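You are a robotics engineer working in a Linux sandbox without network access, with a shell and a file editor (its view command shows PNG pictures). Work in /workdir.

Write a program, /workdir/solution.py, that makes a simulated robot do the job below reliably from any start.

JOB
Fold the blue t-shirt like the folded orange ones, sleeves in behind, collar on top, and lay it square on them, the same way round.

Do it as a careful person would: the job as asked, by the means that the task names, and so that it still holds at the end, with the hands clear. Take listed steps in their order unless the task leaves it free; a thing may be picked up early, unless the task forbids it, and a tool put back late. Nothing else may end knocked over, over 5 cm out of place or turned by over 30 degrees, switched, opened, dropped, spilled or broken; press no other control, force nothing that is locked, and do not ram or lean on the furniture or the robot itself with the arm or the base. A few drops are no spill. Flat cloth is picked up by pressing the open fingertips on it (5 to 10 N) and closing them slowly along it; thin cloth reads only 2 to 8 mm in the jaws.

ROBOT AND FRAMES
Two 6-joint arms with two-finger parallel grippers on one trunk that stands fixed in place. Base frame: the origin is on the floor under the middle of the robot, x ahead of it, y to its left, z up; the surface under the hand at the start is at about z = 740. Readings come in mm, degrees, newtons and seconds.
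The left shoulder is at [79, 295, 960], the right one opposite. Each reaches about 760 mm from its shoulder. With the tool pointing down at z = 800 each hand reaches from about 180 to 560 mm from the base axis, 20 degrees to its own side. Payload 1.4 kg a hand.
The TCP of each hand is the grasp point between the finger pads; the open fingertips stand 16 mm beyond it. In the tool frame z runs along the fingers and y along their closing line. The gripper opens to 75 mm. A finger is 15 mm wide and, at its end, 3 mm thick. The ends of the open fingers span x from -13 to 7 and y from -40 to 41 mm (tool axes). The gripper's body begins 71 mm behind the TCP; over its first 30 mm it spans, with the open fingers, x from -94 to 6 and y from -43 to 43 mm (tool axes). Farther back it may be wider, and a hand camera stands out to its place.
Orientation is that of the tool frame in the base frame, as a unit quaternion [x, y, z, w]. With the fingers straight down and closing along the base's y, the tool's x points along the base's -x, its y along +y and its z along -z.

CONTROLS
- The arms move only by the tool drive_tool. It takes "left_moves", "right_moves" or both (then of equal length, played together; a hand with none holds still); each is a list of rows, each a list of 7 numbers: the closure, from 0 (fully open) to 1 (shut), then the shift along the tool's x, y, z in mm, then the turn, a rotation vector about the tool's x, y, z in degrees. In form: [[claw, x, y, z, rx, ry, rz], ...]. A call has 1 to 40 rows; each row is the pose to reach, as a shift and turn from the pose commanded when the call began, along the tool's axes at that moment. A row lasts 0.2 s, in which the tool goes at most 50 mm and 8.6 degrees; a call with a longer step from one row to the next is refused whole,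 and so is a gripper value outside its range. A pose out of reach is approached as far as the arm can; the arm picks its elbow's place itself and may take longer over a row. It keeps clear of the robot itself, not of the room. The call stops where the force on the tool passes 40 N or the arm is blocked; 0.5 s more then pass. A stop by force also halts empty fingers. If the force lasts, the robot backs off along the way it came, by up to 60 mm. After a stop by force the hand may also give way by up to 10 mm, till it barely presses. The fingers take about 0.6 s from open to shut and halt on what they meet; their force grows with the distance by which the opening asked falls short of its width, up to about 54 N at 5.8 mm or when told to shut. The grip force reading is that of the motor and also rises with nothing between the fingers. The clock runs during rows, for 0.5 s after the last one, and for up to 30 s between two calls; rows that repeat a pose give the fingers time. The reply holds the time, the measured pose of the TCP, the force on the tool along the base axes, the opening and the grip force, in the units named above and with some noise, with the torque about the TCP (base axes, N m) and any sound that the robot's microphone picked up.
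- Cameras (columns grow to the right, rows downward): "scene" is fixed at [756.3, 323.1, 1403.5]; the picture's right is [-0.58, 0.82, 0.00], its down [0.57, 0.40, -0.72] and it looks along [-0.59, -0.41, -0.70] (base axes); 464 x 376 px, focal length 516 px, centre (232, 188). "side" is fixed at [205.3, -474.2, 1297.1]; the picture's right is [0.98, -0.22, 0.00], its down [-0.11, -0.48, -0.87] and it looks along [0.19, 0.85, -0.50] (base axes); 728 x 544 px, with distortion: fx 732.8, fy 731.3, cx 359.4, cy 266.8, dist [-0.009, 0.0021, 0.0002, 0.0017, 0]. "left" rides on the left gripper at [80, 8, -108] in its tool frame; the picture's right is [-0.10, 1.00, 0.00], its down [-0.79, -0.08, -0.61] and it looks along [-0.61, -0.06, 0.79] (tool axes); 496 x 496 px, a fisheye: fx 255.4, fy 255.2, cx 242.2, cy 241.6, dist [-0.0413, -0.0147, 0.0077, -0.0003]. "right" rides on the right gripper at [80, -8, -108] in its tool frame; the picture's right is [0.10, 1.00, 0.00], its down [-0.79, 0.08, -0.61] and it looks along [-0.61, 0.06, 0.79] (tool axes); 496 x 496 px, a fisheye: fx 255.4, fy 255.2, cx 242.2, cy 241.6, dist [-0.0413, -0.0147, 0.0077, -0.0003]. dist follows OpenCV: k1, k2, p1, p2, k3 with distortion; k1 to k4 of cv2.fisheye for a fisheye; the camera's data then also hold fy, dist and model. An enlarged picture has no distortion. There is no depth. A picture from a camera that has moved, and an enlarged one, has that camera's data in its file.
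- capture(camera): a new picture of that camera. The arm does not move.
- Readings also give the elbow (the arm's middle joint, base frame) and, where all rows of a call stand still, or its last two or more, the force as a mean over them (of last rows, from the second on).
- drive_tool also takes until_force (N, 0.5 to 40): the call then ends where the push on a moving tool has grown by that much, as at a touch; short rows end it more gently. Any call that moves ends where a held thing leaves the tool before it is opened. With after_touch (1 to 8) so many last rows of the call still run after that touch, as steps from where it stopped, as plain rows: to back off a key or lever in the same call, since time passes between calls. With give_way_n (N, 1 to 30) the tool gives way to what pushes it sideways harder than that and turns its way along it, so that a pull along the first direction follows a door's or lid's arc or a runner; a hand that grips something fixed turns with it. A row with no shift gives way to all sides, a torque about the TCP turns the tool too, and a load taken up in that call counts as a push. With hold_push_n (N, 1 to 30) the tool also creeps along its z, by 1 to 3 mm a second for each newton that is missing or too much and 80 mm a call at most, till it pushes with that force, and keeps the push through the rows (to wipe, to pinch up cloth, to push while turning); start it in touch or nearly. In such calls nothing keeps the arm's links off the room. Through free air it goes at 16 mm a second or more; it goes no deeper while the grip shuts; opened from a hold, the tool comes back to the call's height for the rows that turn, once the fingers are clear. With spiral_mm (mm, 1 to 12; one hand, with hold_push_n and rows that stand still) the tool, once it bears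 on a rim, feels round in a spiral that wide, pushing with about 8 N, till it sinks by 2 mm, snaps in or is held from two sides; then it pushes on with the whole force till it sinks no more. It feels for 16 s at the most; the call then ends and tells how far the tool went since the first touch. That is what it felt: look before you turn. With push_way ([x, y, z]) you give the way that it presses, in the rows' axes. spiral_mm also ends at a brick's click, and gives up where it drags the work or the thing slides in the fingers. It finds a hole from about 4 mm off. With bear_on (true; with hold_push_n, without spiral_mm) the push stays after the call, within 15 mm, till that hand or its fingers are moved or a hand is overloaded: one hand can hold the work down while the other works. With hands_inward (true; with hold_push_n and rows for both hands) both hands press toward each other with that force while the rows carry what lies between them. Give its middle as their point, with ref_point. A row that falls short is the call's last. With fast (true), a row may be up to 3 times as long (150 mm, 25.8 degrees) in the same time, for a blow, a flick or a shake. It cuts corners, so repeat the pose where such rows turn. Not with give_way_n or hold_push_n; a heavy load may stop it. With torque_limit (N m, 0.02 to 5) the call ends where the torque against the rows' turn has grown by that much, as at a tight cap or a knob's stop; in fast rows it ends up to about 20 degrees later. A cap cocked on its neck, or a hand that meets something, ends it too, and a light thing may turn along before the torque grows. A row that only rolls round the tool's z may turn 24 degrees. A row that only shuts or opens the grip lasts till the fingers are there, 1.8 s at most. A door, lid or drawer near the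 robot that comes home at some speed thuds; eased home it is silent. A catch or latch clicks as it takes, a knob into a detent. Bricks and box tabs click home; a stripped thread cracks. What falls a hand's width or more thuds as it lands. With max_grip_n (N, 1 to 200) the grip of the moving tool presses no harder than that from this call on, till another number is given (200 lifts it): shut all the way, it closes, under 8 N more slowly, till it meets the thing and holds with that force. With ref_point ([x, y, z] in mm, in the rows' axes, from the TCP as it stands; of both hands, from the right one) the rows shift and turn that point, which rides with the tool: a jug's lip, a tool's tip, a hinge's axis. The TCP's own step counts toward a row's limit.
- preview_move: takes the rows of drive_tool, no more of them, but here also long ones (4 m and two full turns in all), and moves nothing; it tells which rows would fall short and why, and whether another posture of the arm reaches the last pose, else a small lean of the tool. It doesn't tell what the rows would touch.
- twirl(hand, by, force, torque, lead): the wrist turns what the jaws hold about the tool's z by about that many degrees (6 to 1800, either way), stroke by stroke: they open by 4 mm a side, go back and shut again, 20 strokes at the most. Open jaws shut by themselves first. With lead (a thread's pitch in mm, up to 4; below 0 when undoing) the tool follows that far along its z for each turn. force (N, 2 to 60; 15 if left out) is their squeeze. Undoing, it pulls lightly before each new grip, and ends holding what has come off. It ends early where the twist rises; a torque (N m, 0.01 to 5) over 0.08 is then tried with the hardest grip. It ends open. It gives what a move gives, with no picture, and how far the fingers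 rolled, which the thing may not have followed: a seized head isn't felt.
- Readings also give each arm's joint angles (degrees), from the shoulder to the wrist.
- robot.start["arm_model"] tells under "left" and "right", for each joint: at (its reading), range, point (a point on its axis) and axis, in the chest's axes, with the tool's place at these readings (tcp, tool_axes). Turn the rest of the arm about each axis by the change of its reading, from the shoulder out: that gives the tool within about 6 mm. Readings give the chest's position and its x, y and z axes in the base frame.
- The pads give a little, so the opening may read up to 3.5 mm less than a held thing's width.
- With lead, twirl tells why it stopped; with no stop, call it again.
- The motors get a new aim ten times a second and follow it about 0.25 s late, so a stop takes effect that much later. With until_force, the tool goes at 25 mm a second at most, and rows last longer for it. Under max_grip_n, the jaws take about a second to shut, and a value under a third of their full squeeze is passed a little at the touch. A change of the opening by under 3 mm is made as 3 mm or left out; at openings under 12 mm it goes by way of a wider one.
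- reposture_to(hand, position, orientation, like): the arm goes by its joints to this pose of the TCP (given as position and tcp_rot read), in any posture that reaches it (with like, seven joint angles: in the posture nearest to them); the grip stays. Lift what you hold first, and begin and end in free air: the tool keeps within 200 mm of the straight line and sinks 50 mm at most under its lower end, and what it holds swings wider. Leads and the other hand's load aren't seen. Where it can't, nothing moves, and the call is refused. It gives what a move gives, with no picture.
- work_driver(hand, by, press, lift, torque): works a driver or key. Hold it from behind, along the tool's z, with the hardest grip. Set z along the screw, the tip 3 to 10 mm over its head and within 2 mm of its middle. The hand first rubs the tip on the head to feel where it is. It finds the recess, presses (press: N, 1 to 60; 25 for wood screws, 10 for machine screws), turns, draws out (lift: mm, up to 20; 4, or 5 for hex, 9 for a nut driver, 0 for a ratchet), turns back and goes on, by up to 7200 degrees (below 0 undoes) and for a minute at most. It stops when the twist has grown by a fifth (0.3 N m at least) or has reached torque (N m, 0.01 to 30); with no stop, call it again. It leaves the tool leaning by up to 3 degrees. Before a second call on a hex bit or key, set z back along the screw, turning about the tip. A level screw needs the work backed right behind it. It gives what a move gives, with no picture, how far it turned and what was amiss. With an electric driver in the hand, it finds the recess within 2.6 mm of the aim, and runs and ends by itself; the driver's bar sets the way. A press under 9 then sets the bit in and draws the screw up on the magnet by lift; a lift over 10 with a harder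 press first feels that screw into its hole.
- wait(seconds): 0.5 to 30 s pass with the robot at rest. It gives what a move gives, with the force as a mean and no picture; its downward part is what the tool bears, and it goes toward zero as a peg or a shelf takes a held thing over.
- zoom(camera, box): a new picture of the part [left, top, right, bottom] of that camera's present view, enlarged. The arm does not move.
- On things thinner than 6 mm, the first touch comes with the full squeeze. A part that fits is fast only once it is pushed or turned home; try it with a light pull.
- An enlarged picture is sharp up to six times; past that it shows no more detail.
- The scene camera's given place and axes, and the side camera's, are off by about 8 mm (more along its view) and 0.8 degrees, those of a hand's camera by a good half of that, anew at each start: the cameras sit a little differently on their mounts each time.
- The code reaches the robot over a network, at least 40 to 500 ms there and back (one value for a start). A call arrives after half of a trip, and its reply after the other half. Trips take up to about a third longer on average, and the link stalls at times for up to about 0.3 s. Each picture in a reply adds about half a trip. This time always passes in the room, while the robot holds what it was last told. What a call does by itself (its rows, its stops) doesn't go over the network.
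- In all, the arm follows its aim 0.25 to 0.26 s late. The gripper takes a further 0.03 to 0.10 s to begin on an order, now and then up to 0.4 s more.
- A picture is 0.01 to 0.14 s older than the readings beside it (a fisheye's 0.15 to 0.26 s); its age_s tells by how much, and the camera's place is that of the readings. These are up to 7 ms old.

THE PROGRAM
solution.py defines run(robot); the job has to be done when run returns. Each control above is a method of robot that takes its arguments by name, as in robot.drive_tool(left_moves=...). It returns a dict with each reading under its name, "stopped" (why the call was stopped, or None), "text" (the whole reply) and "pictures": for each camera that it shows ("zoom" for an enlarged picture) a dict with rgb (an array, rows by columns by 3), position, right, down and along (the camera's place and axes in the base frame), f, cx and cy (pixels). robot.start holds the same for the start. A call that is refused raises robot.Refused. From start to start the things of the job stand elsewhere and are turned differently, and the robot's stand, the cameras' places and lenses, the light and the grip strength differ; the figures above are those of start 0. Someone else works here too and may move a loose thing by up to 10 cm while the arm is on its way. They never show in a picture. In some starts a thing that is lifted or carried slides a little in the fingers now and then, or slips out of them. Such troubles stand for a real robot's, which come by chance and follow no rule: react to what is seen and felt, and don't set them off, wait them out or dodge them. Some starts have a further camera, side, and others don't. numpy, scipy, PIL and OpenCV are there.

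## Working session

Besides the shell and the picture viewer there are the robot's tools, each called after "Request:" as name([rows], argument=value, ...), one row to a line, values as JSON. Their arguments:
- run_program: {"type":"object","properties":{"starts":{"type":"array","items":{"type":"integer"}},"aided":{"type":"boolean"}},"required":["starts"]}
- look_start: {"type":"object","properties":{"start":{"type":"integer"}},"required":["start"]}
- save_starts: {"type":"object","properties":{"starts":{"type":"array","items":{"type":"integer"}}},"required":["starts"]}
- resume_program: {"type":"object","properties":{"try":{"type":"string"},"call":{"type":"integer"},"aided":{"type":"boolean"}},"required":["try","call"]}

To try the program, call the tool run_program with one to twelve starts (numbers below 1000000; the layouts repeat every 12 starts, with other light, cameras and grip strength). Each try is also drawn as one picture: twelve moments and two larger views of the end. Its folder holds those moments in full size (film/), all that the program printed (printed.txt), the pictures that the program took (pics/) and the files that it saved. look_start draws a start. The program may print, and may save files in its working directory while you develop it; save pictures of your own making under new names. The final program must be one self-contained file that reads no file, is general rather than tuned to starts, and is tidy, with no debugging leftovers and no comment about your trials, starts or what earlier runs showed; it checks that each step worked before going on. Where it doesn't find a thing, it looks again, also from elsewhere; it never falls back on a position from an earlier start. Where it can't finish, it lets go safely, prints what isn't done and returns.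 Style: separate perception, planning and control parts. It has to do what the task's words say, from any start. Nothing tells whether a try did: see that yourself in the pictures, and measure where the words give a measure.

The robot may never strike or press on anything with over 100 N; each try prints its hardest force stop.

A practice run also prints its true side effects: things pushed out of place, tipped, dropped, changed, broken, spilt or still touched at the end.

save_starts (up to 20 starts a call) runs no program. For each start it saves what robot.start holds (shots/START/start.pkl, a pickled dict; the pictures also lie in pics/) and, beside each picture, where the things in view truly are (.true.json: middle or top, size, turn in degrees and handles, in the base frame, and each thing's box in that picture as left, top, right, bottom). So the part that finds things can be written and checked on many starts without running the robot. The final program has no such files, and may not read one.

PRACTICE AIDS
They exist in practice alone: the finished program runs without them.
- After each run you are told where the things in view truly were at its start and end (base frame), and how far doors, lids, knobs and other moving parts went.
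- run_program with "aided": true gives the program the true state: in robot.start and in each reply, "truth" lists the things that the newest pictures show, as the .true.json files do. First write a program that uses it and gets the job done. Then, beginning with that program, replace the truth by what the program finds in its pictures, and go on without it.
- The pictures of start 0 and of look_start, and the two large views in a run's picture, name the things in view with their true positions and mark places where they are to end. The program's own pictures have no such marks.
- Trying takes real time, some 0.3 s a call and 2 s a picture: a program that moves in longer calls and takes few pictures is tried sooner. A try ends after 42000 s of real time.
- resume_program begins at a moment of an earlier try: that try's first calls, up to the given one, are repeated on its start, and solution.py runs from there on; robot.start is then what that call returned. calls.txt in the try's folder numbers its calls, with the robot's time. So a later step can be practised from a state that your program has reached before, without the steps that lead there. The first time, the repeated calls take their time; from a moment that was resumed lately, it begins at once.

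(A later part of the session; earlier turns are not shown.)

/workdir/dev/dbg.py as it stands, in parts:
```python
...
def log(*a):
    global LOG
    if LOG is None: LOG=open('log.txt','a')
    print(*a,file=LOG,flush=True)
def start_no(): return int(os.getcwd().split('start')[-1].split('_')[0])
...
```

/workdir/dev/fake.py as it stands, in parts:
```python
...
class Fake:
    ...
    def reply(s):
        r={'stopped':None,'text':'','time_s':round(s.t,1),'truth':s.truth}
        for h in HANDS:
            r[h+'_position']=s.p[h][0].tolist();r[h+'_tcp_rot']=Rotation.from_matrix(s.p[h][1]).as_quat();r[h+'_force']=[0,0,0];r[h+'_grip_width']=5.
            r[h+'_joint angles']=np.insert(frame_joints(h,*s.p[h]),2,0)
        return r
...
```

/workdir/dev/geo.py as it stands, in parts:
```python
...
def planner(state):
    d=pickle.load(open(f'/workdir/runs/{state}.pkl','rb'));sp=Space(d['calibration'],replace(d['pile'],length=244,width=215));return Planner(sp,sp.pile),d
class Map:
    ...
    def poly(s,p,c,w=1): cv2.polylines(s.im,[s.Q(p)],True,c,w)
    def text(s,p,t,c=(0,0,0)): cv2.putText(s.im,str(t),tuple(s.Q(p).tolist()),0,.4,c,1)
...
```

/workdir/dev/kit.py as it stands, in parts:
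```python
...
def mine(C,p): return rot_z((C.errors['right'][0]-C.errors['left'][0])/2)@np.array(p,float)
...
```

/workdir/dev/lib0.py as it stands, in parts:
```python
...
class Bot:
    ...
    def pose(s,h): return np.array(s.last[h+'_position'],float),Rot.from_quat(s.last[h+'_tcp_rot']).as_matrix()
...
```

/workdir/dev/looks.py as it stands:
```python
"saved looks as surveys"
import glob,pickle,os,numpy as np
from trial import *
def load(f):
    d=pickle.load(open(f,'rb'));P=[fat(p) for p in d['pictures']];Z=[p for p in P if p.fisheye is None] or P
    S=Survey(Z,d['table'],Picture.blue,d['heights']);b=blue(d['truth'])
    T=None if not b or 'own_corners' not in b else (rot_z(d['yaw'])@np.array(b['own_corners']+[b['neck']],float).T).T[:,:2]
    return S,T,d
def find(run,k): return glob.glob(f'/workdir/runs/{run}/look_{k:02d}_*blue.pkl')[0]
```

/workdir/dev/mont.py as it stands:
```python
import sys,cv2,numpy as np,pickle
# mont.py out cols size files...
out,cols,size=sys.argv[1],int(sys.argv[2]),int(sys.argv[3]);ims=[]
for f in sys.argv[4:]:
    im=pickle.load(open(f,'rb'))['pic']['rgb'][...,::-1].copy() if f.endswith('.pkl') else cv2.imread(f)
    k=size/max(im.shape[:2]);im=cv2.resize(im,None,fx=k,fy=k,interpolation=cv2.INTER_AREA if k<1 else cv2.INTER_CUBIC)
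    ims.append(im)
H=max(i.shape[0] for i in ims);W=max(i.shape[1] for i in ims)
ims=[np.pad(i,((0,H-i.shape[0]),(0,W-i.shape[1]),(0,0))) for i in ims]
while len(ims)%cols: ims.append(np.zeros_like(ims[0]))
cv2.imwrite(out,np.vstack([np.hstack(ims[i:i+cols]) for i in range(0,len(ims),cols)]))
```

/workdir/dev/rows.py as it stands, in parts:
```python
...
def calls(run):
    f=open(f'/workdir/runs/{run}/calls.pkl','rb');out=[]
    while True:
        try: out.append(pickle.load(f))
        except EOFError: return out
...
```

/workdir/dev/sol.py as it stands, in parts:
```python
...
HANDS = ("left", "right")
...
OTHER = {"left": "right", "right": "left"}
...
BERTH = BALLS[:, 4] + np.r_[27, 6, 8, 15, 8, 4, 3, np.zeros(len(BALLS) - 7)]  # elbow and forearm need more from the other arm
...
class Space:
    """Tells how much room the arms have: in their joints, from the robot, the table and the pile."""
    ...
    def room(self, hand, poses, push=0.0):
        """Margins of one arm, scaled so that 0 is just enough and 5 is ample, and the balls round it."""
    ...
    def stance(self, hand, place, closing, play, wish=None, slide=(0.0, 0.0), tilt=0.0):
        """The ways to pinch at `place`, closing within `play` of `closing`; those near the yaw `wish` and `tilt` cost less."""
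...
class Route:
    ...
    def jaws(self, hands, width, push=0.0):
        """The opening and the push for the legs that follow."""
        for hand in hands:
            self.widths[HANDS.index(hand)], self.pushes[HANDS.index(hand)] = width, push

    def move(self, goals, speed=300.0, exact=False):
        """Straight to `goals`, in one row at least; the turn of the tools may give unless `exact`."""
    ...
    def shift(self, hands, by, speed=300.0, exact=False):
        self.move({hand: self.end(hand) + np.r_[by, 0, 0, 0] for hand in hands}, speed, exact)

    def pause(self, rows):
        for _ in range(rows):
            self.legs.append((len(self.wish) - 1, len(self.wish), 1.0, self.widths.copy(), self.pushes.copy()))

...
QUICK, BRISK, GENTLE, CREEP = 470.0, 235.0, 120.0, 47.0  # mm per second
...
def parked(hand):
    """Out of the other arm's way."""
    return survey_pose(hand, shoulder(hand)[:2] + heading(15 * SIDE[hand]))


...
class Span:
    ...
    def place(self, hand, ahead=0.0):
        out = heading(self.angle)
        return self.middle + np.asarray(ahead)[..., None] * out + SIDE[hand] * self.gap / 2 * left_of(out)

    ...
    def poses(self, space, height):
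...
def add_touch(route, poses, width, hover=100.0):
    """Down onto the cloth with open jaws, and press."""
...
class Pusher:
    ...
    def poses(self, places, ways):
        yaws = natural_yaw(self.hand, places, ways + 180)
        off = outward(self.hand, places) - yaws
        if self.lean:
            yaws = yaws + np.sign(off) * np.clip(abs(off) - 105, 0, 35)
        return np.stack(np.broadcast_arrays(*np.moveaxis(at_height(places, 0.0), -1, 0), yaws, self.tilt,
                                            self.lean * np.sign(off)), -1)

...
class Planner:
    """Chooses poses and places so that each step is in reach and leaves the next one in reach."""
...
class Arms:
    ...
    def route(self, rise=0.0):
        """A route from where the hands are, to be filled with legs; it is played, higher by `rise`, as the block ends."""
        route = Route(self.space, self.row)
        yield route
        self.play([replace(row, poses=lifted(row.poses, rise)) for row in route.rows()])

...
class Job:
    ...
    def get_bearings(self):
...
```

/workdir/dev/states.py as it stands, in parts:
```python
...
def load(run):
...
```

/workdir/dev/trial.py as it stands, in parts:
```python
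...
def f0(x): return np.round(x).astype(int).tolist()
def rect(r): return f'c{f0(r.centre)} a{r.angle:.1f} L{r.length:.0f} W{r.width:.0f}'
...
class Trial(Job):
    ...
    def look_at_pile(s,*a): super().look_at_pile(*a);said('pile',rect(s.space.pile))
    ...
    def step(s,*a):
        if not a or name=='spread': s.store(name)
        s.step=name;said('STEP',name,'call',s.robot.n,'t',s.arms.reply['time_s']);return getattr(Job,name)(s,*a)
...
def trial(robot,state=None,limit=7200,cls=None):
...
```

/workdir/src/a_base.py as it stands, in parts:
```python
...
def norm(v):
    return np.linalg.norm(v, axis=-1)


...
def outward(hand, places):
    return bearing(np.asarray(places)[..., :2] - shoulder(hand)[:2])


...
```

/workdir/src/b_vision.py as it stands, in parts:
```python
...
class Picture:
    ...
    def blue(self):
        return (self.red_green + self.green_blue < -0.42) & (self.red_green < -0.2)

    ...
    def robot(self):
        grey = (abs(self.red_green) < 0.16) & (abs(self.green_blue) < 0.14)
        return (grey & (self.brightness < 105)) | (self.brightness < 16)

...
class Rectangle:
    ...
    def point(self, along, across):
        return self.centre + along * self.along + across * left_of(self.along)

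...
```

```bash
cd /workdir/dev; cat > /tmp/g.py <<'E'
import sys;sys.path.insert(0,'/workdir/dev')
from geo import *
I=[]
for n,st in {4:'032_start40/state_032_spread',5:'038_start77/state_028_spread',8:'038_start80/state_028_spread'}.items():
    P,d=planner(st);m=Map(P,.42);h=P.home;m.poly([h.span.place(x) for x in HANDS],(255,0,0),2);m.text(d['whereabouts'],'heap')
    F=Planner(Space(P.space.calibration),None).home;m.poly([F.span.place(x) for x in HANDS],(255,0,255),1)
    print(n,rect(P.table),h.cost,F.cost,F.span.middle,F.span.angle,F.travel,rect(P.space.pile));I.append(m.im)
cv2.imwrite('/tmp/m.png',np.hstack(I))
E
OMP_NUM_THREADS=1 python3 /tmp/g.py
```

```text
4 c[441, -486] a44.7 L1327 W724 7.039873379852452 7.039873379852452 [ 320. -280.] 10.0 350.0 c[110, -586] a-67.2 L244 W215
5 c[527, 329] a44.7 L714 W1298 33.12323936710388 5.462177550023111 [320. 260.] -10.0 350.0 c[599, 76] a32.3 L244 W215
8 c[313, -536] a45.0 L1296 W709 5.3931993765345885 5.3931993765345885 [ 320. -260.] 10.0 350.0 c[101, -688] a-32.2 L244 W215
```

View /tmp/m.png

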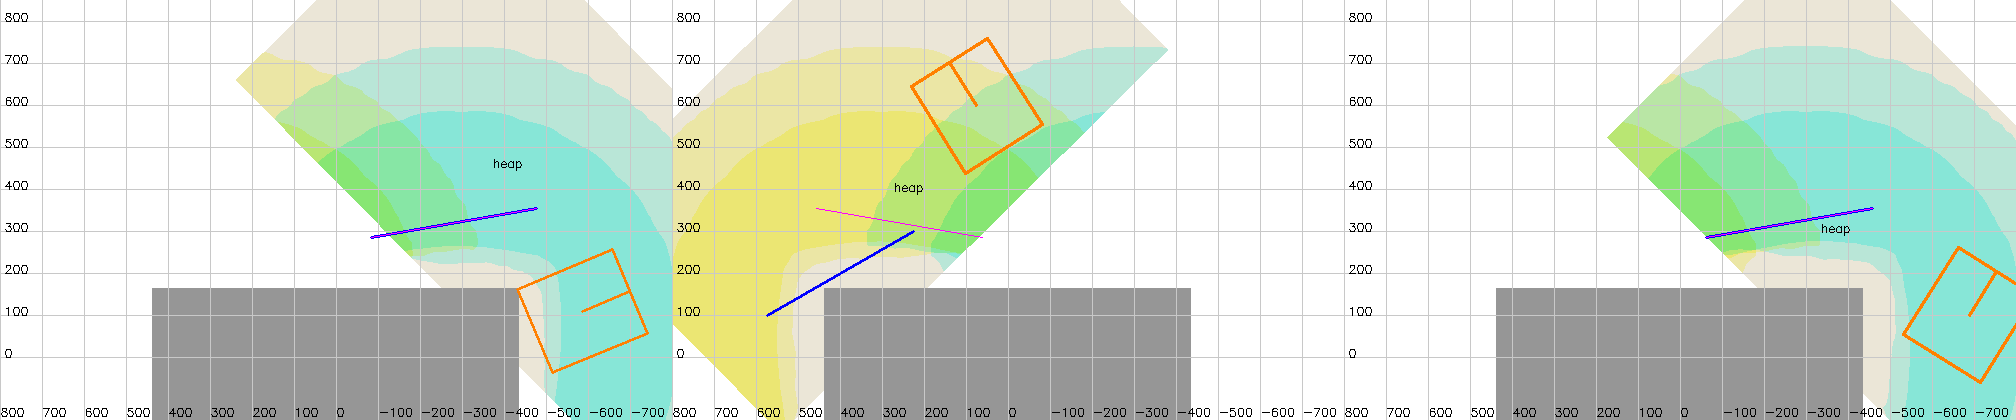

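```bash
cd /workdir/dev; cat dbg.py | head -50; cat looks.py mk32.py; ls ../runs/038_start72/*look* | wc -l; ls ../runs/038_start72/shot* | wc -l; ls ../runs/033_start60/look* | wc -l; ls ../runs/038_*/look* | wc -l; ls -la ../runs/038_start72/look_02*
```

```text
"""development wrapper: logs every call and saves pictures"""
import sys,os,time,pickle,traceback
sys.path.insert(0,'/workdir/dev')
import numpy as np
np.set_printoptions(precision=1,suppress=True,linewidth=200)
LOG=None
def log(*a):
    global LOG
    if LOG is None: LOG=open('log.txt','a')
    print(*a,file=LOG,flush=True)
def start_no(): return int(os.getcwd().split('start')[-1].split('_')[0])
def blue(truth):
    for t in truth or []:
        if t['name'].startswith('blue'): return t
class Spy:
    def __init__(s,robot):
        s.r=robot;s.start=robot.start;s.Refused=robot.Refused;s.n=0;s.last=robot.start;s.truth=robot.start.get('truth');s.t0=time.time();s.tag='';s.seen=[]
    def __getattr__(s,name):
        def call(**kw):
            t=time.time();r=getattr(s.r,name)(**kw);s.n+=1
            if name=='preview_move':
                if 'every row' not in r['text']: log('PREVIEW',r['text'])
                return r
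            s.seen=r.get('truth') or s.seen
            if blue(r.get('truth')): s.truth=r['truth']
            if name in('capture','zoom'):
                pic=dict(r['pictures']['zoom' if name=='zoom' else kw['camera']])
                pickle.dump({'pic':pic,'cam':kw['camera'],'read':{k:v for k,v in s.last.items() if k not in('pictures','arm_model')},'truth':r.get('truth')},open(f"shot_{s.n:03d}_{kw['camera']}{'_z' if name=='zoom' else ''}.pkl",'wb'))
                log(f"#{s.n} {name} {kw['camera']} real={time.time()-t:.0f}")
            else:
                if 'time_s' in r: s.last=r
                pickle.dump((s.n,name,kw,{k:v for k,v in r.items() if k!='pictures'}),open('calls.pkl','ab'))
                n=max([len(v) for k,v in kw.items() if k.endswith('_moves')]+[0])
                log(f"#{s.n} {name} t={r.get('time_s')} real={time.time()-t:.0f}/{time.time()-s.t0:.0f} rows={n}",{k:v for k,v in kw.items() if not k.endswith('_moves')} or '',
                    *[f"{h[0].upper()} {np.round(r[h+'_position']).astype(int).tolist()} F{np.round(r[h+'_force']).astype(int).tolist()} w{r[h+'_grip_width']}" for h in('left','right') if h+'_position' in r],r.get('stopped') or '')
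                extra=[l for l in r['text'].split('\n') if l and not l.startswith(('left_','right_','time_s','chest','left joints','right joints','truth'))]
                if extra: log('    TEXT',' | '.join(extra)[:400])
            return r
        return call
def draw(S,name,marks=(),polys=(),half=380):
    """top view mosaic: robot at the bottom, its left on the left"""
    import cv2,sol
    c=S.centre if S.found else np.array([450,50.]);g=sol.Grid(c-half,c+half,1.5);best=np.full(g.shape,-1e9);im=np.zeros((*g.shape,3),np.float32)
    for p in S.pictures:
        px=g.pixels(p,sol.CLOTH_Z);ok=sol.sample(~sol.grow(sol.shrink(p.robot(),2),4),px)>.9
        w=np.where(ok,-sol.norm(g.points-p.position[:2])*(1 if p.fisheye is not None else .5),-1e8);u=w>best;im[u]=sol.sample(p.rgb,px)[u];best[u]=w[u]
    im=np.clip(im*1.25,0,255).astype(np.uint8)[...,::-1].copy()
    T=lambda P:(g.shape[0]-1-g.to_cells(P)[...,::-1]).astype(np.int32)
    im=im.transpose(1,0,2)[::-1,::-1].copy()
    if S.found: cv2.polylines(im,[T(S.outline)],True,(255,255,255),1)
"saved looks as surveys"
import glob,pickle,os,numpy as np
from trial import *
def load(f):
    d=pickle.load(open(f,'rb'));P=[fat(p) for p in d['pictures']];Z=[p for p in P if p.fisheye is None] or P
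    S=Survey(Z,d['table'],Picture.blue,d['heights']);b=blue(d['truth'])
    T=None if not b or 'own_corners' not in b else (rot_z(d['yaw'])@np.array(b['own_corners']+[b['neck']],float).T).T[:,:2]
    return S,T,d
def find(run,k): return glob.glob(f'/workdir/runs/{run}/look_{k:02d}_*blue.pkl')[0]
"cache of masks for spread looks: mk32.py pattern -> masks2.pkl (appends)"
import sys,re;sys.path.insert(0,'/workdir/dev')
from looks import *
import trial;trial.said=lambda *a:0
from multiprocessing import Pool
def one(f):
    try: S,T,d=load(f)
    except Exception as e: return None
    if not S.found or d['heights']!=FLAT: return None
    del S.pictures;S.shape=None;m=S.mask;S.mask=np.packbits(m);g=S.grid;S.grid=None
    return dict(f=f,S=S.__dict__,shape=m.shape,T=T,laid=d['laid'],table=d['table'],pile=d['pile'])
def surv(r):
    S=object.__new__(trial._Survey);S.__dict__.update(r['S']);c=r['table'].corners();S.grid=Grid(np.maximum(c.min(0)-60,[-250,-1100]),np.minimum(c.max(0)+60,[1100,1100]),CELL)
    S.mask=np.unpackbits(S.mask)[:np.prod(r['shape'])].reshape(r['shape'])>0;S.shape=Shape(S.grid,S.mask);return S
if __name__=='__main__':
    R=pickle.load(open('masks2.pkl','rb')) if os.path.exists('masks2.pkl') else [];have={r['f'] for r in R}
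    with Pool(2) as p: R+=[r for r in p.map(one,[f for f in sorted(glob.glob(f'/workdir/runs/{sys.argv[1]}/look_*blue.pkl')) if f not in have]) if r]
    pickle.dump(R,open('masks2.pkl','wb'));print(len(R))
2
78
16
46
-rw-r--r-- 1 agent agent 1477913 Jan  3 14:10 ../runs/038_start72/look_02_spread_blue.pkl
```

```bash
cd /workdir/dev; cat > holds.py <<'E'
"classify holds by truth: holds.py run..."
import sys,re,glob,pickle,os,numpy as np
sys.path.insert(0,'/workdir/dev')
import trial
from trial import *
def rounds(d):
    C={};f=open(d+'/calls.pkl','rb')
    while True:
        try: n,name,kw,r=pickle.load(f)
        except Exception: break
        b=blue(r.get('truth'))
        if b and 'own_corners' in b: C[n]=b
    st=sorted(glob.glob(d+'/state_*'))
    if not st: return []
    cal=pickle.load(open(st[0],'rb'))['calibration'];out=[];n=0;cur=None
    for l in open(d+'/log.txt'):
        if l[0]=='#' and 'drive' in l: n=int(l.split()[0][1:])
        if l.startswith('>> LOOK') and 'blue' in l.split()[2]: look=l.split()[2];area=int(l.split()[4]);nl=n
        if l.startswith('>> lie'): fit=int(l.split()[3])
        if l.startswith('>> HOLD'): cur=dict(d=d,look=look,area=area,fit=fit,kind=l.split()[2],taut=0);out.append(cur)
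        if l.startswith('>> pinch') and cur and 'what' not in cur:
            P=np.array([eval(x)[:2] for x in re.findall(r"'[lr]', (\[.*?\])",l)]);b=C.get(nl)
            if not b: cur['what']='?';continue
            T=np.array([mine(cal,p) for p in b['own_corners']+[b['neck']]])[:,:2];D=norm(P[:,None]-T)
            cur['what']='-'.join(sorted(['H0','H1','S0','S1','N'][x.argmin()] if x.min()<55 else 'x' for x in D));cur['th']=re.findall(r'\], ([\d.]+)\)',l)
        if l.startswith('>> taut') and cur: cur['taut']=int(l.split()[-1])
    return out
if __name__=='__main__':
    for run in sys.argv[2:]:
        for d in sorted(glob.glob(f'/workdir/runs/{run}_start*')):
            R=rounds(d)
            for a,b in zip(R,R[1:]+[None]):
                if re.fullmatch(sys.argv[1],a.get('what','')): print(d[14:],a['look'][:2],a['kind'],a['what'],a['th'],a['taut'],'area',a['area']//1000,'->',b and (b['look'][:2],b['area']//1000,b['fit']))
E
python3 holds.py H0-H1 017 018 032 033 038
```

```text
Traceback (most recent call last):
  File "/workdir/dev/holds.py", line 31, in <module>
    R=rounds(d)
  File "/workdir/dev/holds.py", line 15, in rounds
    cal=pickle.load(open(st[0],'rb'))['calibration'];out=[];n=0;cur=None
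        ~~~~~~~~~~~^^^^^^^^^^^^^^^^^^
EOFError: Ran out of input
```

```bash
cd /workdir/dev; python3 holds.py H0-H1 032 033 038; python3 holds.py H0-H1 018 2>&1 | tail -20
```

```text
032_start40 14 outline H0-H1 ['5.6', '6.4'] 305 area 76 -> ('15', 56, -50)
032_start43 11 outline H0-H1 ['6.5', '8.3'] 290 area 94 -> ('12', 113, 371)
032_start59 06 outline H0-H1 ['4.7', '3.9'] 283 area 91 -> ('07', 127, 285)
032_start59 11 outline H0-H1 ['3.5', '5.5'] 252 area 107 -> None
033_start60 10 outline H0-H1 ['5.8', '7.0'] 288 area 101 -> ('11', 127, 339)
033_start61 08 outline H0-H1 ['8.8', '5.2'] 278 area 52 -> ('09', 58, 315)
033_start61 09 outline H0-H1 ['11.2', '4.3'] 207 area 58 -> ('10', 46, 243)
033_start63 06 outline H0-H1 ['3.6', '5.1'] 284 area 83 -> ('07', 145, 476)
033_start64 12 outline H0-H1 ['6.2', '3.9'] 154 area 78 -> ('13', 71, -165)
033_start71 11 outline H0-H1 ['8.5', '5.6'] 259 area 58 -> ('12', 51, 332)
033_start71 14 outline H0-H1 ['5.4', '3.7'] 270 area 77 -> ('15', 113, 153)
038_start72 13 outline H0-H1 ['6.6', '4.2'] 154 area 82 -> ('14', 79, 416)
038_start72 17 outline H0-H1 ['8.0', '8.8'] 229 area 75 -> None
038_start77 11 outline H0-H1 ['3.9', '3.0'] 350 area 94 -> ('13', 53, 337)
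038_start77 18 outline H0-H1 ['4.8', '8.1'] 308 area 92 -> ('20', 62, 397)
038_start80 14 outline H0-H1 ['4.5', '7.0'] 277 area 120 -> ('15', 111, 315)
038_start81 04 outline H0-H1 ['6.2', '4.3'] 291 area 108 -> ('05', 134, 353)
038_start82 04 outline H0-H1 ['6.7', '3.6'] 305 area 103 -> ('05', 129, 361)
018_start24 06 hem H0-H1 ['3.0', '7.9'] 292 area 116 -> ('07', 130, 604)
018_start24 10 hem H0-H1 ['3.0', '3.6'] 312 area 116 -> ('11', 122, 588)
018_start31 04 hem H0-H1 ['3.8', '4.6'] 291 area 111 -> ('05', 133, 569)
018_start31 08 outline H0-H1 ['6.0', '5.0'] 297 area 121 -> ('09', 128, 326)
```

```bash
cd /workdir/runs; python3 ../dev/mont.py /tmp/m.png 6 333 032_start59/top_{06,07,08}_* 033_start60/top_{10,11,12}_* 033_start63/top_{06,07,08}_* 038_start81/top_{04,05,06}_* 038_start82/top_{04,05,06}_* 018_start24/top_{10,11,12}_* 018_start31/top_{04,05,06}_* 033_start71/top_{14,15}_* 032_start43/top_12_*
```

```text
(no output)
```

View /tmp/m.png

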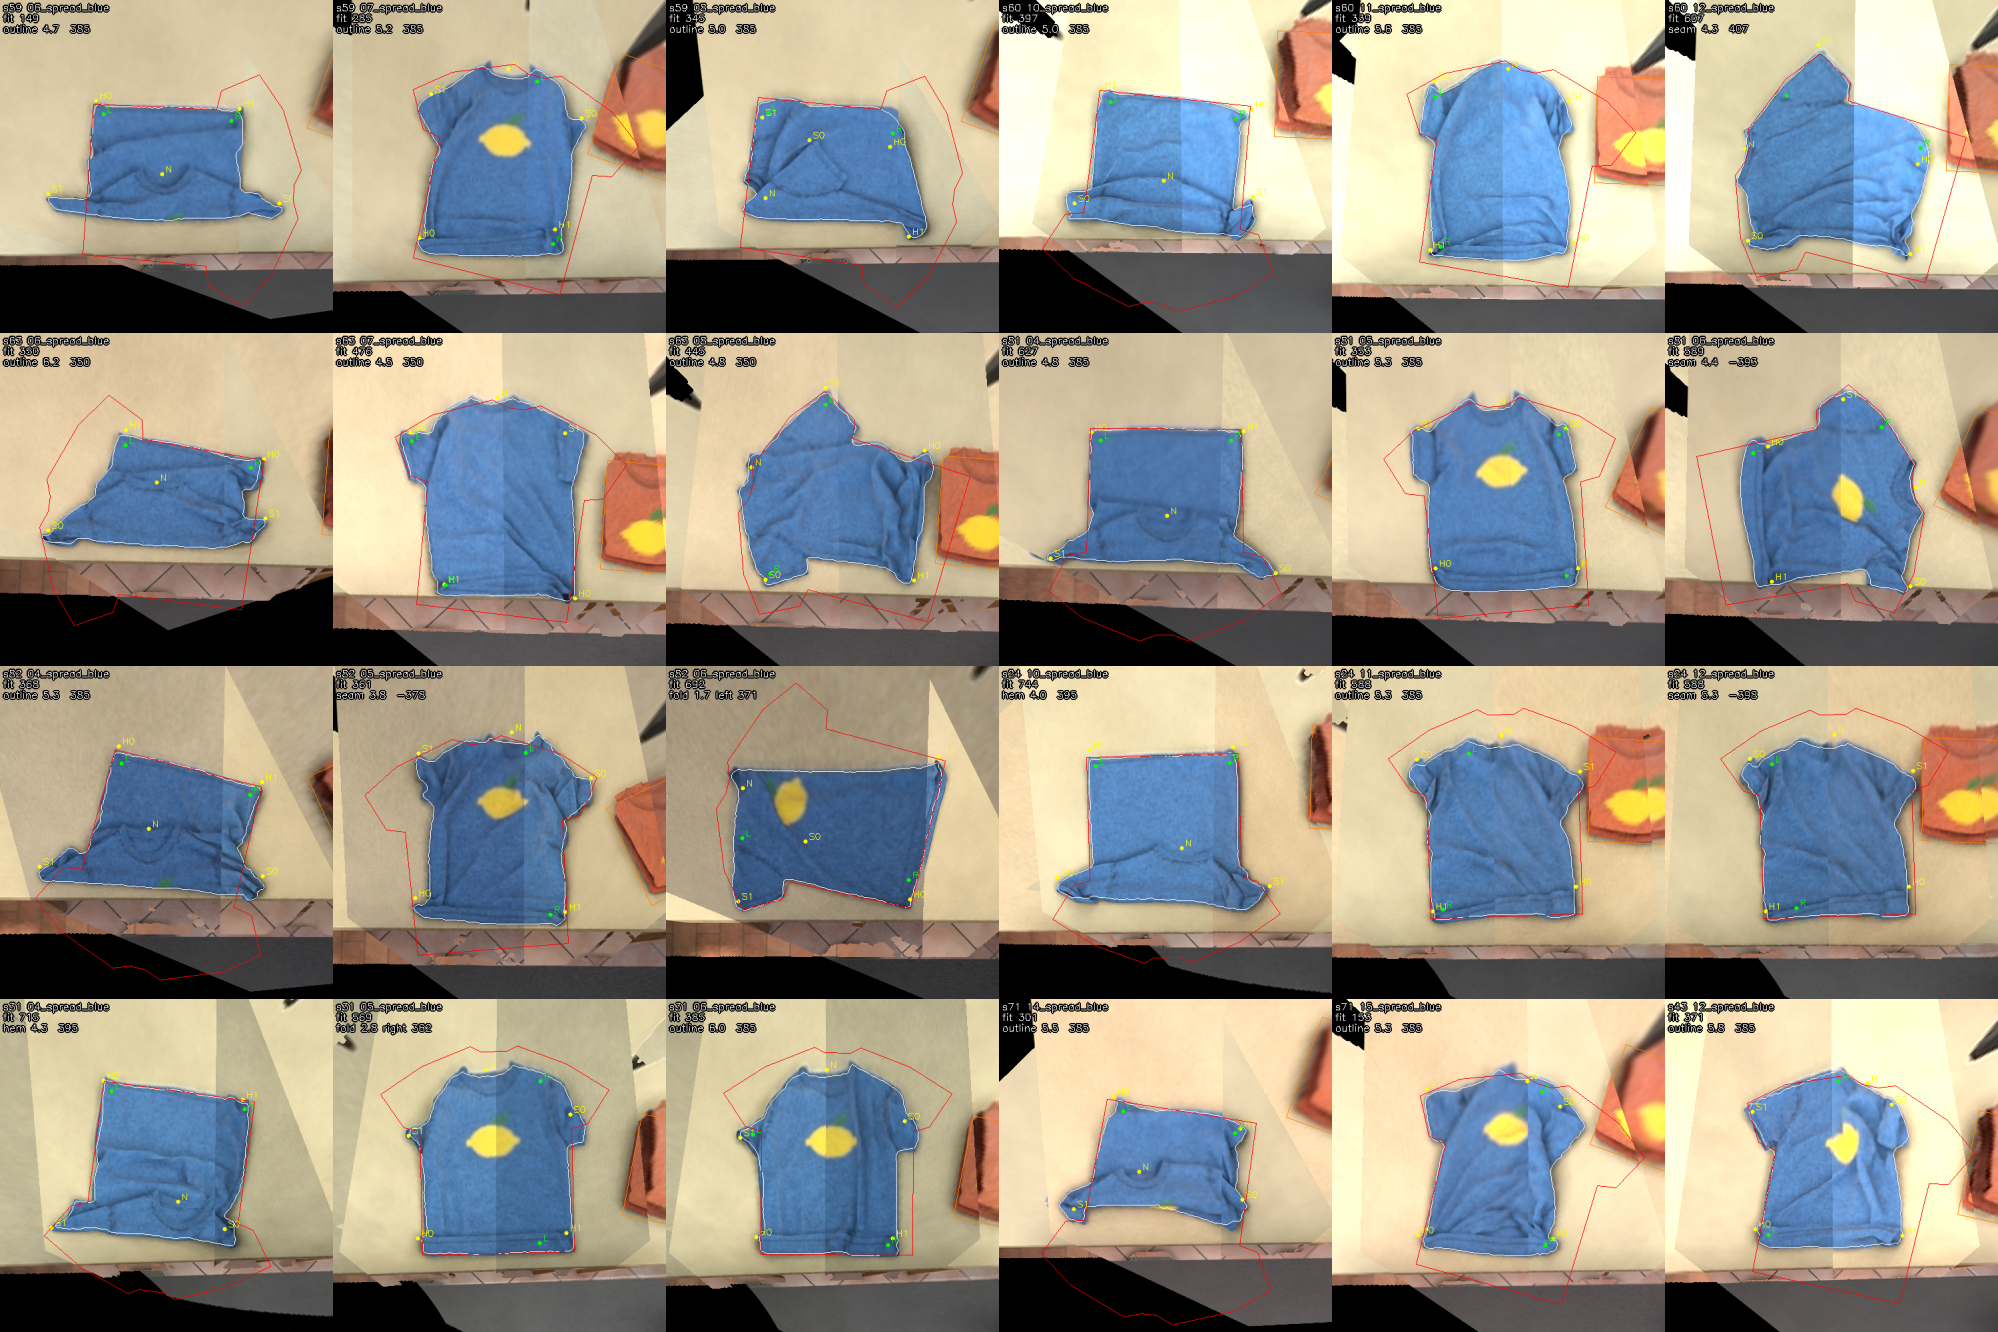

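```bash
cd /workdir/dev
cat > gaps.py <<'E'
import sys,re,glob,pickle
sys.path.insert(0,'/workdir/dev')
from trial import *
rows=[]
for run in sys.argv[1:]:
  for d in sorted(glob.glob(f'/workdir/runs/{run}_start*')):
    st=sorted(glob.glob(d+'/state_*'))
    if not st: continue
    sp=Space(pickle.load(open(st[0],'rb'))['calibration'])
    for l in open(d+'/log.txt'):
        if l.startswith('>> STEP'): step=l.split()[2]
        if l.startswith('>> pinch') and l.count("'err'")==2:
            P=eval(l[9:].replace(') (','),('));poses=[np.array([p[1][0],p[1][1],740,p[1][2],p[1][3],0.]) for p in P]
            G=[]
            for push in(0,7.):
                B=[sp.room(h,p,push)[1] for h,p in zip(HANDS,poses)];g=norm(B[0][:,None]-B[1])-BERTH[:,None]-BERTH;G.append(g)
            g=np.minimum(*G);hand=g[7:,7:];arm=g.copy();arm[7:,7:]=99
            if g.min()<32: rows.append((g.min(),f"{d[14:]} {step[:5]} hand {hand.min():.0f}{tuple(int(x)+7 for x in np.unravel_index(hand.argmin(),hand.shape))} arm {arm.min():.0f}{tuple(int(x) for x in np.unravel_index(arm.argmin(),arm.shape))} gap {norm(poses[0][:2]-poses[1][:2]):.0f} L{P[0][1]} R{P[1][1]} err {P[0][3][:2]} {P[1][3][:2]} w {P[0][4]} {P[1][4]}"))
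for g,r in sorted(rows): print(r.replace(', ',' '))
E
python3 gaps.py 033 034 035 036 038; grep -h -B1 -A0 -E "PREVIEW|NO ROOM" ../runs/038_*/log.txt | grep -E "PREVIEW|NO ROOM" | cut -c1-330
```

```text
038_start79 halve hand 9(9 15) arm 56(8 5) gap 106 L[406 -20 5 45] R[510 -38 -30 25] err [0 47] [8 -50] w 3.0 5.4
038_start79 halve hand 11(11 15) arm 39(8 0) gap 124 L[349 -10 6 25] R[472 -28 -24 0] err [-7 -6] [3 -5] w 18.0 7.2
033_start71 halve hand 12(12 12) arm 47(6 8) gap 119 L[469 127 -141 0] R[352 108 9 35] err [-1 3] [1 -1] w 5.4 5.1
038_start79 halve hand 14(12 15) arm 49(8 5) gap 121 L[396 41 1 45] R[515 21 -19 25] err [2 22] [5 -43] w 6.0 4.2
033_start69 sprea hand 151(12 15) arm 15(1 6) gap 304 L[550 221 -115 0] R[264 325 98 45] err [-8 2] [-2 0] w 5.9 5.3
038_start78 halve hand 16(15 12) arm 29(0 6) gap 119 L[474 125 4 0] R[355 117 -1 35] err [0 0] [-4 5] w 8.4 9.6
038_start82 halve hand 16(13 15) arm 30(8 6) gap 125 L[379 88 -6 45] R[502 64 -11 30] err [5 10] [10 -17] w 4.8 3.4
038_start82 halve hand 20(15 11) arm 27(1 6) gap 110 L[474 175 -2 0] R[364 179 -2 45] err [1 -1] [2 5] w 7.9 8.4
033_start63 sprea hand 142(7 8) arm 21(0 6) gap 400 L[666 31 -40 45] R[286 156 126 45] err [-7 -7] [4 4] w 4.5 6.6
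038_start81 sprea hand 119(12 10) arm 21(6 0) gap 319 L[269 -123 27 0] R[587 -105 82 40] err [-2 10] [-14 2] w 7.0 5.0
038_start81 halve hand 21(15 11) arm 22(0 8) gap 120 L[486 119 -1 0] R[366 121 -1 40] err [0 2] [3 6] w 6.6 6.7
033_start64 sprea hand 114(11 15) arm 22(6 0) gap 303 L[279 -175 -36 15] R[582 -165 44 30] err [7 6] [-7 2] w 6.4 6.2
033_start67 halve hand 23(12 12) arm 54(6 8) gap 132 L[483 23 -148 0] R[354 -4 32 45] err [-2 1] [5 -4] w 7.6 8.2
033_start67 sprea hand 125(12 9) arm 23(1 6) gap 288 L[531 225 -121 0] R[268 342 72 45] err [-13 5] [16 -3] w 3.6 7.3
033_start63 sprea hand 154(8 7) arm 24(6 0) gap 431 L[238 -143 -140 40] R[662 -64 42 45] err [1 -4] [-6 0] w 9.0 3.6
033_start61 sprea hand 24(12 10) arm 24(6 0) gap 197 L[271 -97 46 0] R[454 -24 124 25] err [1 310] [-206 -149] w 39.8 40.5
033_start49 sprea hand 24(12 12) arm 25(6 8) gap 173 L[488 250 -73 0] R[396 104 25 20] err [-14 -2] [1 -4] w 5.1 8.1
033_start66 halve hand 24(11 12) arm 68(8 3) gap 121 L[367 7 -31 40] R[486 -15 139 15] err [9 2] [-2 -3] w 7.7 6.0
038_start82 sprea hand 71(15 12) arm 24(0 6) gap 335 L[600 143 -16 35] R[266 168 -43 0] err [-6 -8] [-5 -7] w 3.8 7.9
033_start60 sprea hand 115(10 11) arm 24(0 6) gap 279 L[527 -7 -58 20] R[248 -20 50 0] err [-3 2] [-3 5] w 5.6 8.5
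033_start61 halve hand 24(11 11) arm 53(8 6) gap 117 L[382 55 -35 45] R[488 5 145 5] err [1 -2] [-2 2] w 7.6 3.2
038_start73 halve hand 24(12 12) arm 55(8 6) gap 116 L[371 69 -31 45] R[475 18 139 5] err [4 -1] [-2 -2] w 6.0 7.2
035_start35 halve hand 24(15 11) arm 30(0 8) gap 132 L[485 129 4 0] R[353 120 4 40] err [1 3] [0 1] w 6.2 6.8
038_start78 stack hand 24(12 12) arm 99(7 7) gap 126 L[301 244 -73 25] R[306 118 77 45] err [1 2] [-1 5] w 4.3 7.1
038_start73 sprea hand 25(15 8) arm 72(6 8) gap 173 L[496 240 30 0] R[391 103 8 15] err [7 -5] [-2 -1] w 2.0 7.4
033_start49 sprea hand 35(12 15) arm 25(0 6) gap 295 L[518 70 -141 0] R[226 114 148 45] err [1 -2] [-8 -11] w 5.7 5.4
033_start69 halve hand 25(12 12) arm 73(5 8) gap 112 L[484 64 -140 5] R[374 44 20 45] err [-3 2] [1 5] w 5.1 7.8
033_start62 halve hand 25(12 11) arm 57(5 8) gap 130 L[505 62 -133 5] R[381 24 37 40] err [-2 1] [5 2] w 6.3 3.2
038_start74 sprea hand 25(11 12) arm 33(6 8) gap 173 L[485 66 -122 15] R[352 -44 -28 0] err [-2 1] [6 9] w 4.8 9.2
038_start73 sprea hand 26(15 12) arm 72(6 8) gap 174 L[484 252 37 0] R[391 105 12 15] err [10 -4] [-3 1] w 0.0 6.8
033_start63 sprea hand 75(15 10) arm 26(6 0) gap 322 L[232 -78 -161 35] R[549 -22 84 35] err [6 -12] [-13 2] w 7.8 8.7
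033_start51 sprea hand 83(11 12) arm 26(6 0) gap 272 L[277 -148 -64 20] R[548 -171 130 0] err [0 0] [-5 2] w 6.3 5.9
038_start78 sprea hand 26(15 8) arm 38(0 6) gap 235 L[517 210 -12 15] R[282 195 135 25] err [-6 -5] [9 8] w 5.9 6.8
033_start70 halve hand 26(12 12) arm 57(6 8) gap 117 L[457 82 -142 0] R[341 66 28 45] err [3 0] [1 4] w 7.3 6.5
038_start75 sprea hand 26(12 10) arm 63(6 6) gap 175 L[505 139 -66 15] R[465 -31 11 5] err [-5 0] [0 9] w 4.8 8.5
033_start67 sprea hand 102(15 8) arm 26(0 6) gap 286 L[544 146 -38 10] R[268 71 34 5] err [-8 -6] [-1 2] w 6.3 6.6
036_start35 halve hand 27(12 12) arm 51(0 6) gap 132 L[486 128 -139 0] R[354 120 -7 40] err [-4 3] [0 6] w 7.9 6.1
033_start67 sprea hand 27(10 12) arm 31(6 8) gap 154 L[342 361 -22 0] R[348 207 48 25] err [-5 -12] [1 4] w 8.6 7.3
038_start81 stack hand 27(12 12) arm 99(7 7) gap 126 L[301 246 -70 30] R[300 120 80 40] err [2 4] [2 10] w 7.0 5.0
038_start73 stack hand 27(12 12) arm 99(7 7) gap 127 L[286 259 -70 30] R[297 132 85 40] err [6 1] [-2 4] w 6.4 8.4
033_start62 sprea hand 47(10 11) arm 27(0 6) gap 174 L[552 192 -50 15] R[378 191 24 30] err [-13 -2] [3 13] w 6.1 6.5
038_start82 stack hand 27(12 12) arm 99(7 7) gap 133 L[288 250 -70 30] R[300 118 80 40] err [10 2] [0 6] w 7.4 5.3
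038_start78 sprea hand 39(8 7) arm 27(8 6) gap 189 L[530 37 41 25] R[658 -102 21 35] err [10 -11] [-7 10] w 3.1 5.3
038_start77 sprea hand 87(10 11) arm 27(0 6) gap 280 L[577 98 -51 30] R[298 76 40 0] err [-10 -3] [3 -3] w 5.7 8.1
033_start63 sprea hand 67(7 8) arm 27(6 8) gap 281 L[576 -74 -47 40] R[296 -100 15 0] err [-7 -5] [0 8] w 5.7 7.5
035_start35 stack hand 28(12 12) arm 99(7 7) gap 134 L[276 271 -71 20] R[285 137 79 45] err [4 3] [-2 3] w 6.7 8.6
038_start83 sprea hand 54(10 11) arm 28(0 6) gap 223 L[463 12 -68 5] R[245 -37 48 0] err [-10 0] [-4 7] w 6.4 5.1
033_start60 halve hand 28(12 15) arm 46(8 6) gap 127 L[381 113 -40 45] R[500 69 10 30] err [2 -4] [-3 6] w 5.4 7.2
033_start71 sprea hand 106(7 8) arm 28(4 8) gap 343 L[601 -94 -47 45] R[260 -59 27 0] err [-10 -7] [-2 8] w 6.0 6.6
033_start62 sprea hand 28(8 8) arm 36(8 6) gap 179 L[271 178 87 0] R[418 76 156 0] err [2 1] [-5 -10] w 5.4 8.8
033_start60 sprea hand 44(15 10) arm 28(6 0) gap 292 L[211 -88 -154 45] R[483 18 104 30] err [3 3] [-15 -5] w 4.8 8.3
033_start60 sprea hand 101(15 12) arm 29(0 6) gap 337 L[612 152 -11 30] R[275 140 -49 0] err [-5 -9] [3 0] w 4.6 11.4
033_start70 halve hand 29(15 12) arm 38(1 6) gap 120 L[481 241 -11 0] R[361 243 19 45] err [-197 19] [-114 -415] w 40.4 39.9
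033_start64 sprea hand 122(12 10) arm 29(6 0) gap 325 L[279 -183 41 0] R[603 -207 60 35] err [6 -6] [8 -6] w 7.4 6.4
038_start81 sprea hand 29(12 10) arm 38(6 8) gap 171 L[548 178 -112 15] R[422 62 -24 5] err [-4 2] [3 8] w 4.0 7.4
033_start69 sprea hand 29(12 10) arm 48(6 8) gap 171 L[546 174 -115 15] R[418 60 -44 0] err [-5 2] [8 7] w 4.6 8.2
034_start35 sprea hand 29(15 12) arm 35(0 8) gap 127 L[482 130 -6 0] R[355 122 14 45] err [0 0] [-1 3] w 7.6 4.6
033_start70 halve hand 29(15 12) arm 41(1 6) gap 120 L[478 243 -10 0] R[358 244 20 45] err [-193 23] [-110 -417] w 75.0 74.8
033_start64 sprea hand 30(12 15) arm 60(8 6) gap 154 L[525 -89 -76 35] R[621 -209 -15 25] err [-11 -3] [1 9] w 4.8 7.1
038_start72 sprea hand 88(15 11) arm 30(1 8) gap 253 L[527 265 -25 15] R[282 329 65 45] err [-7 -6] [4 3] w 8.0 8.8
038_start72 sprea hand 31(10 10) arm 67(6 6) gap 169 L[620 88 -9 30] R[564 -71 -17 20] err [-5 -8] [3 17] w 6.6 4.2
033_start63 sprea hand 33(7 8) arm 31(6 8) gap 172 L[469 -52 -73 15] R[297 -56 -68 0] err [-10 0] [12 6] w 5.4 7.5
033_start51 sprea hand 32(12 12) arm 74(6 8) gap 173 L[503 138 -73 20] R[463 -30 18 5] err [-4 0] [-1 -6] w 3.6 7.3
>> NO ROOM point 9/43 L6 -1.9 [[614, 202, 1156, 81, 62, -68], [543, -199, 1156, 80, 17, -40]] from [[560, 212, 1156, 80, 0, -45], [489, -190, 1156, 80, 17, -36]] to [[342, 256, 838, 80, 0, 0], [269, -157, 838, 80, 0, 0]]
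>> NO ROOM point 43/48 Lbody -11.0 [[265, -337, 753, -41, 47, -8], [440, -438, 753, 22, 2, 0]] from [[454, -110, 1250, -24, 74, -30], [497, -355, 1250, -28, 61, 23]] to [[246, -281, 842, -34, 31, -24], [441, -438, 843, 22, 0, 0]]
PREVIEW left hand would fall short: row 8 (row 8: the arm can't take that pose from this posture; short by 5.0 mm and 1.0 degrees; another posture of the arm reaches the last pose)
>> NO ROOM point 19/49 R3 -39.1 [[589, 222, 1232, -22, 75, 19], [566, -46, 1232, -55, 72, 67]] from [[488, 322, 1250, -22, 59, 28], [457, -32, 1250, 84, 42, -50]] to [[257, 221, 843, -22, -1, 0], [233, -51, 843, 93, 0, 2]]
```

```bash
cd /workdir; cat > dev/exp_drag.py <<'E'
from trial import *
class T(Trial):
    def show(s,tag):
        s.look_at_pile(s.space.pile.centre)
        t=[(f0(t['centre']),t.get('yaw')) for t in s.robot.seen if 'orange' in t['name']];print(tag,sorted(t,key=lambda x:x[0][2]),rect(s.space.pile))
    def drag(s,hand,at,by,force,width):
        st=s.space.stance(hand,at,outward(hand,at)+90,20,slide=-by);p=st.poses[0]
        with s.arms.route() as r:
            r.move({OTHER[hand]:parked(OTHER[hand])},QUICK);add_touch(r,{hand:p},width);r.jaws([hand],width,force);r.pause(2)
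        a=s.arms.pose(hand)
        with s.arms.route() as r:
            r.jaws([hand],width,force);r.shift([hand],np.r_[by,0],70.,exact=True);r.pause(2)
        b=s.arms.pose(hand);F=s.arms.reply[hand+'_force']
        with s.arms.route() as r: r.shift([hand],[0,0,60],BRISK)
        print('  hand',f0(p),f0(a[:3]),f0(b[:3]-a[:3]),F)
    def do(s):
        s.get_bearings();force,width={5:(3,75),29:(7,75),41:(14,75),77:(7,0)}[start_no()];s.show('start')
        P=s.space.pile;s.drag('left',P.centre,np.array([0,-110.]),force,width);s.show('centre')
        P=s.space.pile;s.drag('right',P.point(-70,-40),np.array([-80,20.]),force,width);s.show('near')
E
cat > solution.py <<'E'
import sys
sys.path.insert(0,'/workdir/dev')
def run(robot):
    import trial,exp_drag
    trial.trial(robot,limit=1,cls=exp_drag.T)
E
python3 - <<'E'
import cv2
im=cv2.imread('/workdir/runs/038_start76/film.png');print(im.shape);h=im.shape[0];cv2.imwrite('/tmp/m.png',im[int(h*.55):])
E
```

```text
(1000, 1280, 3)
```

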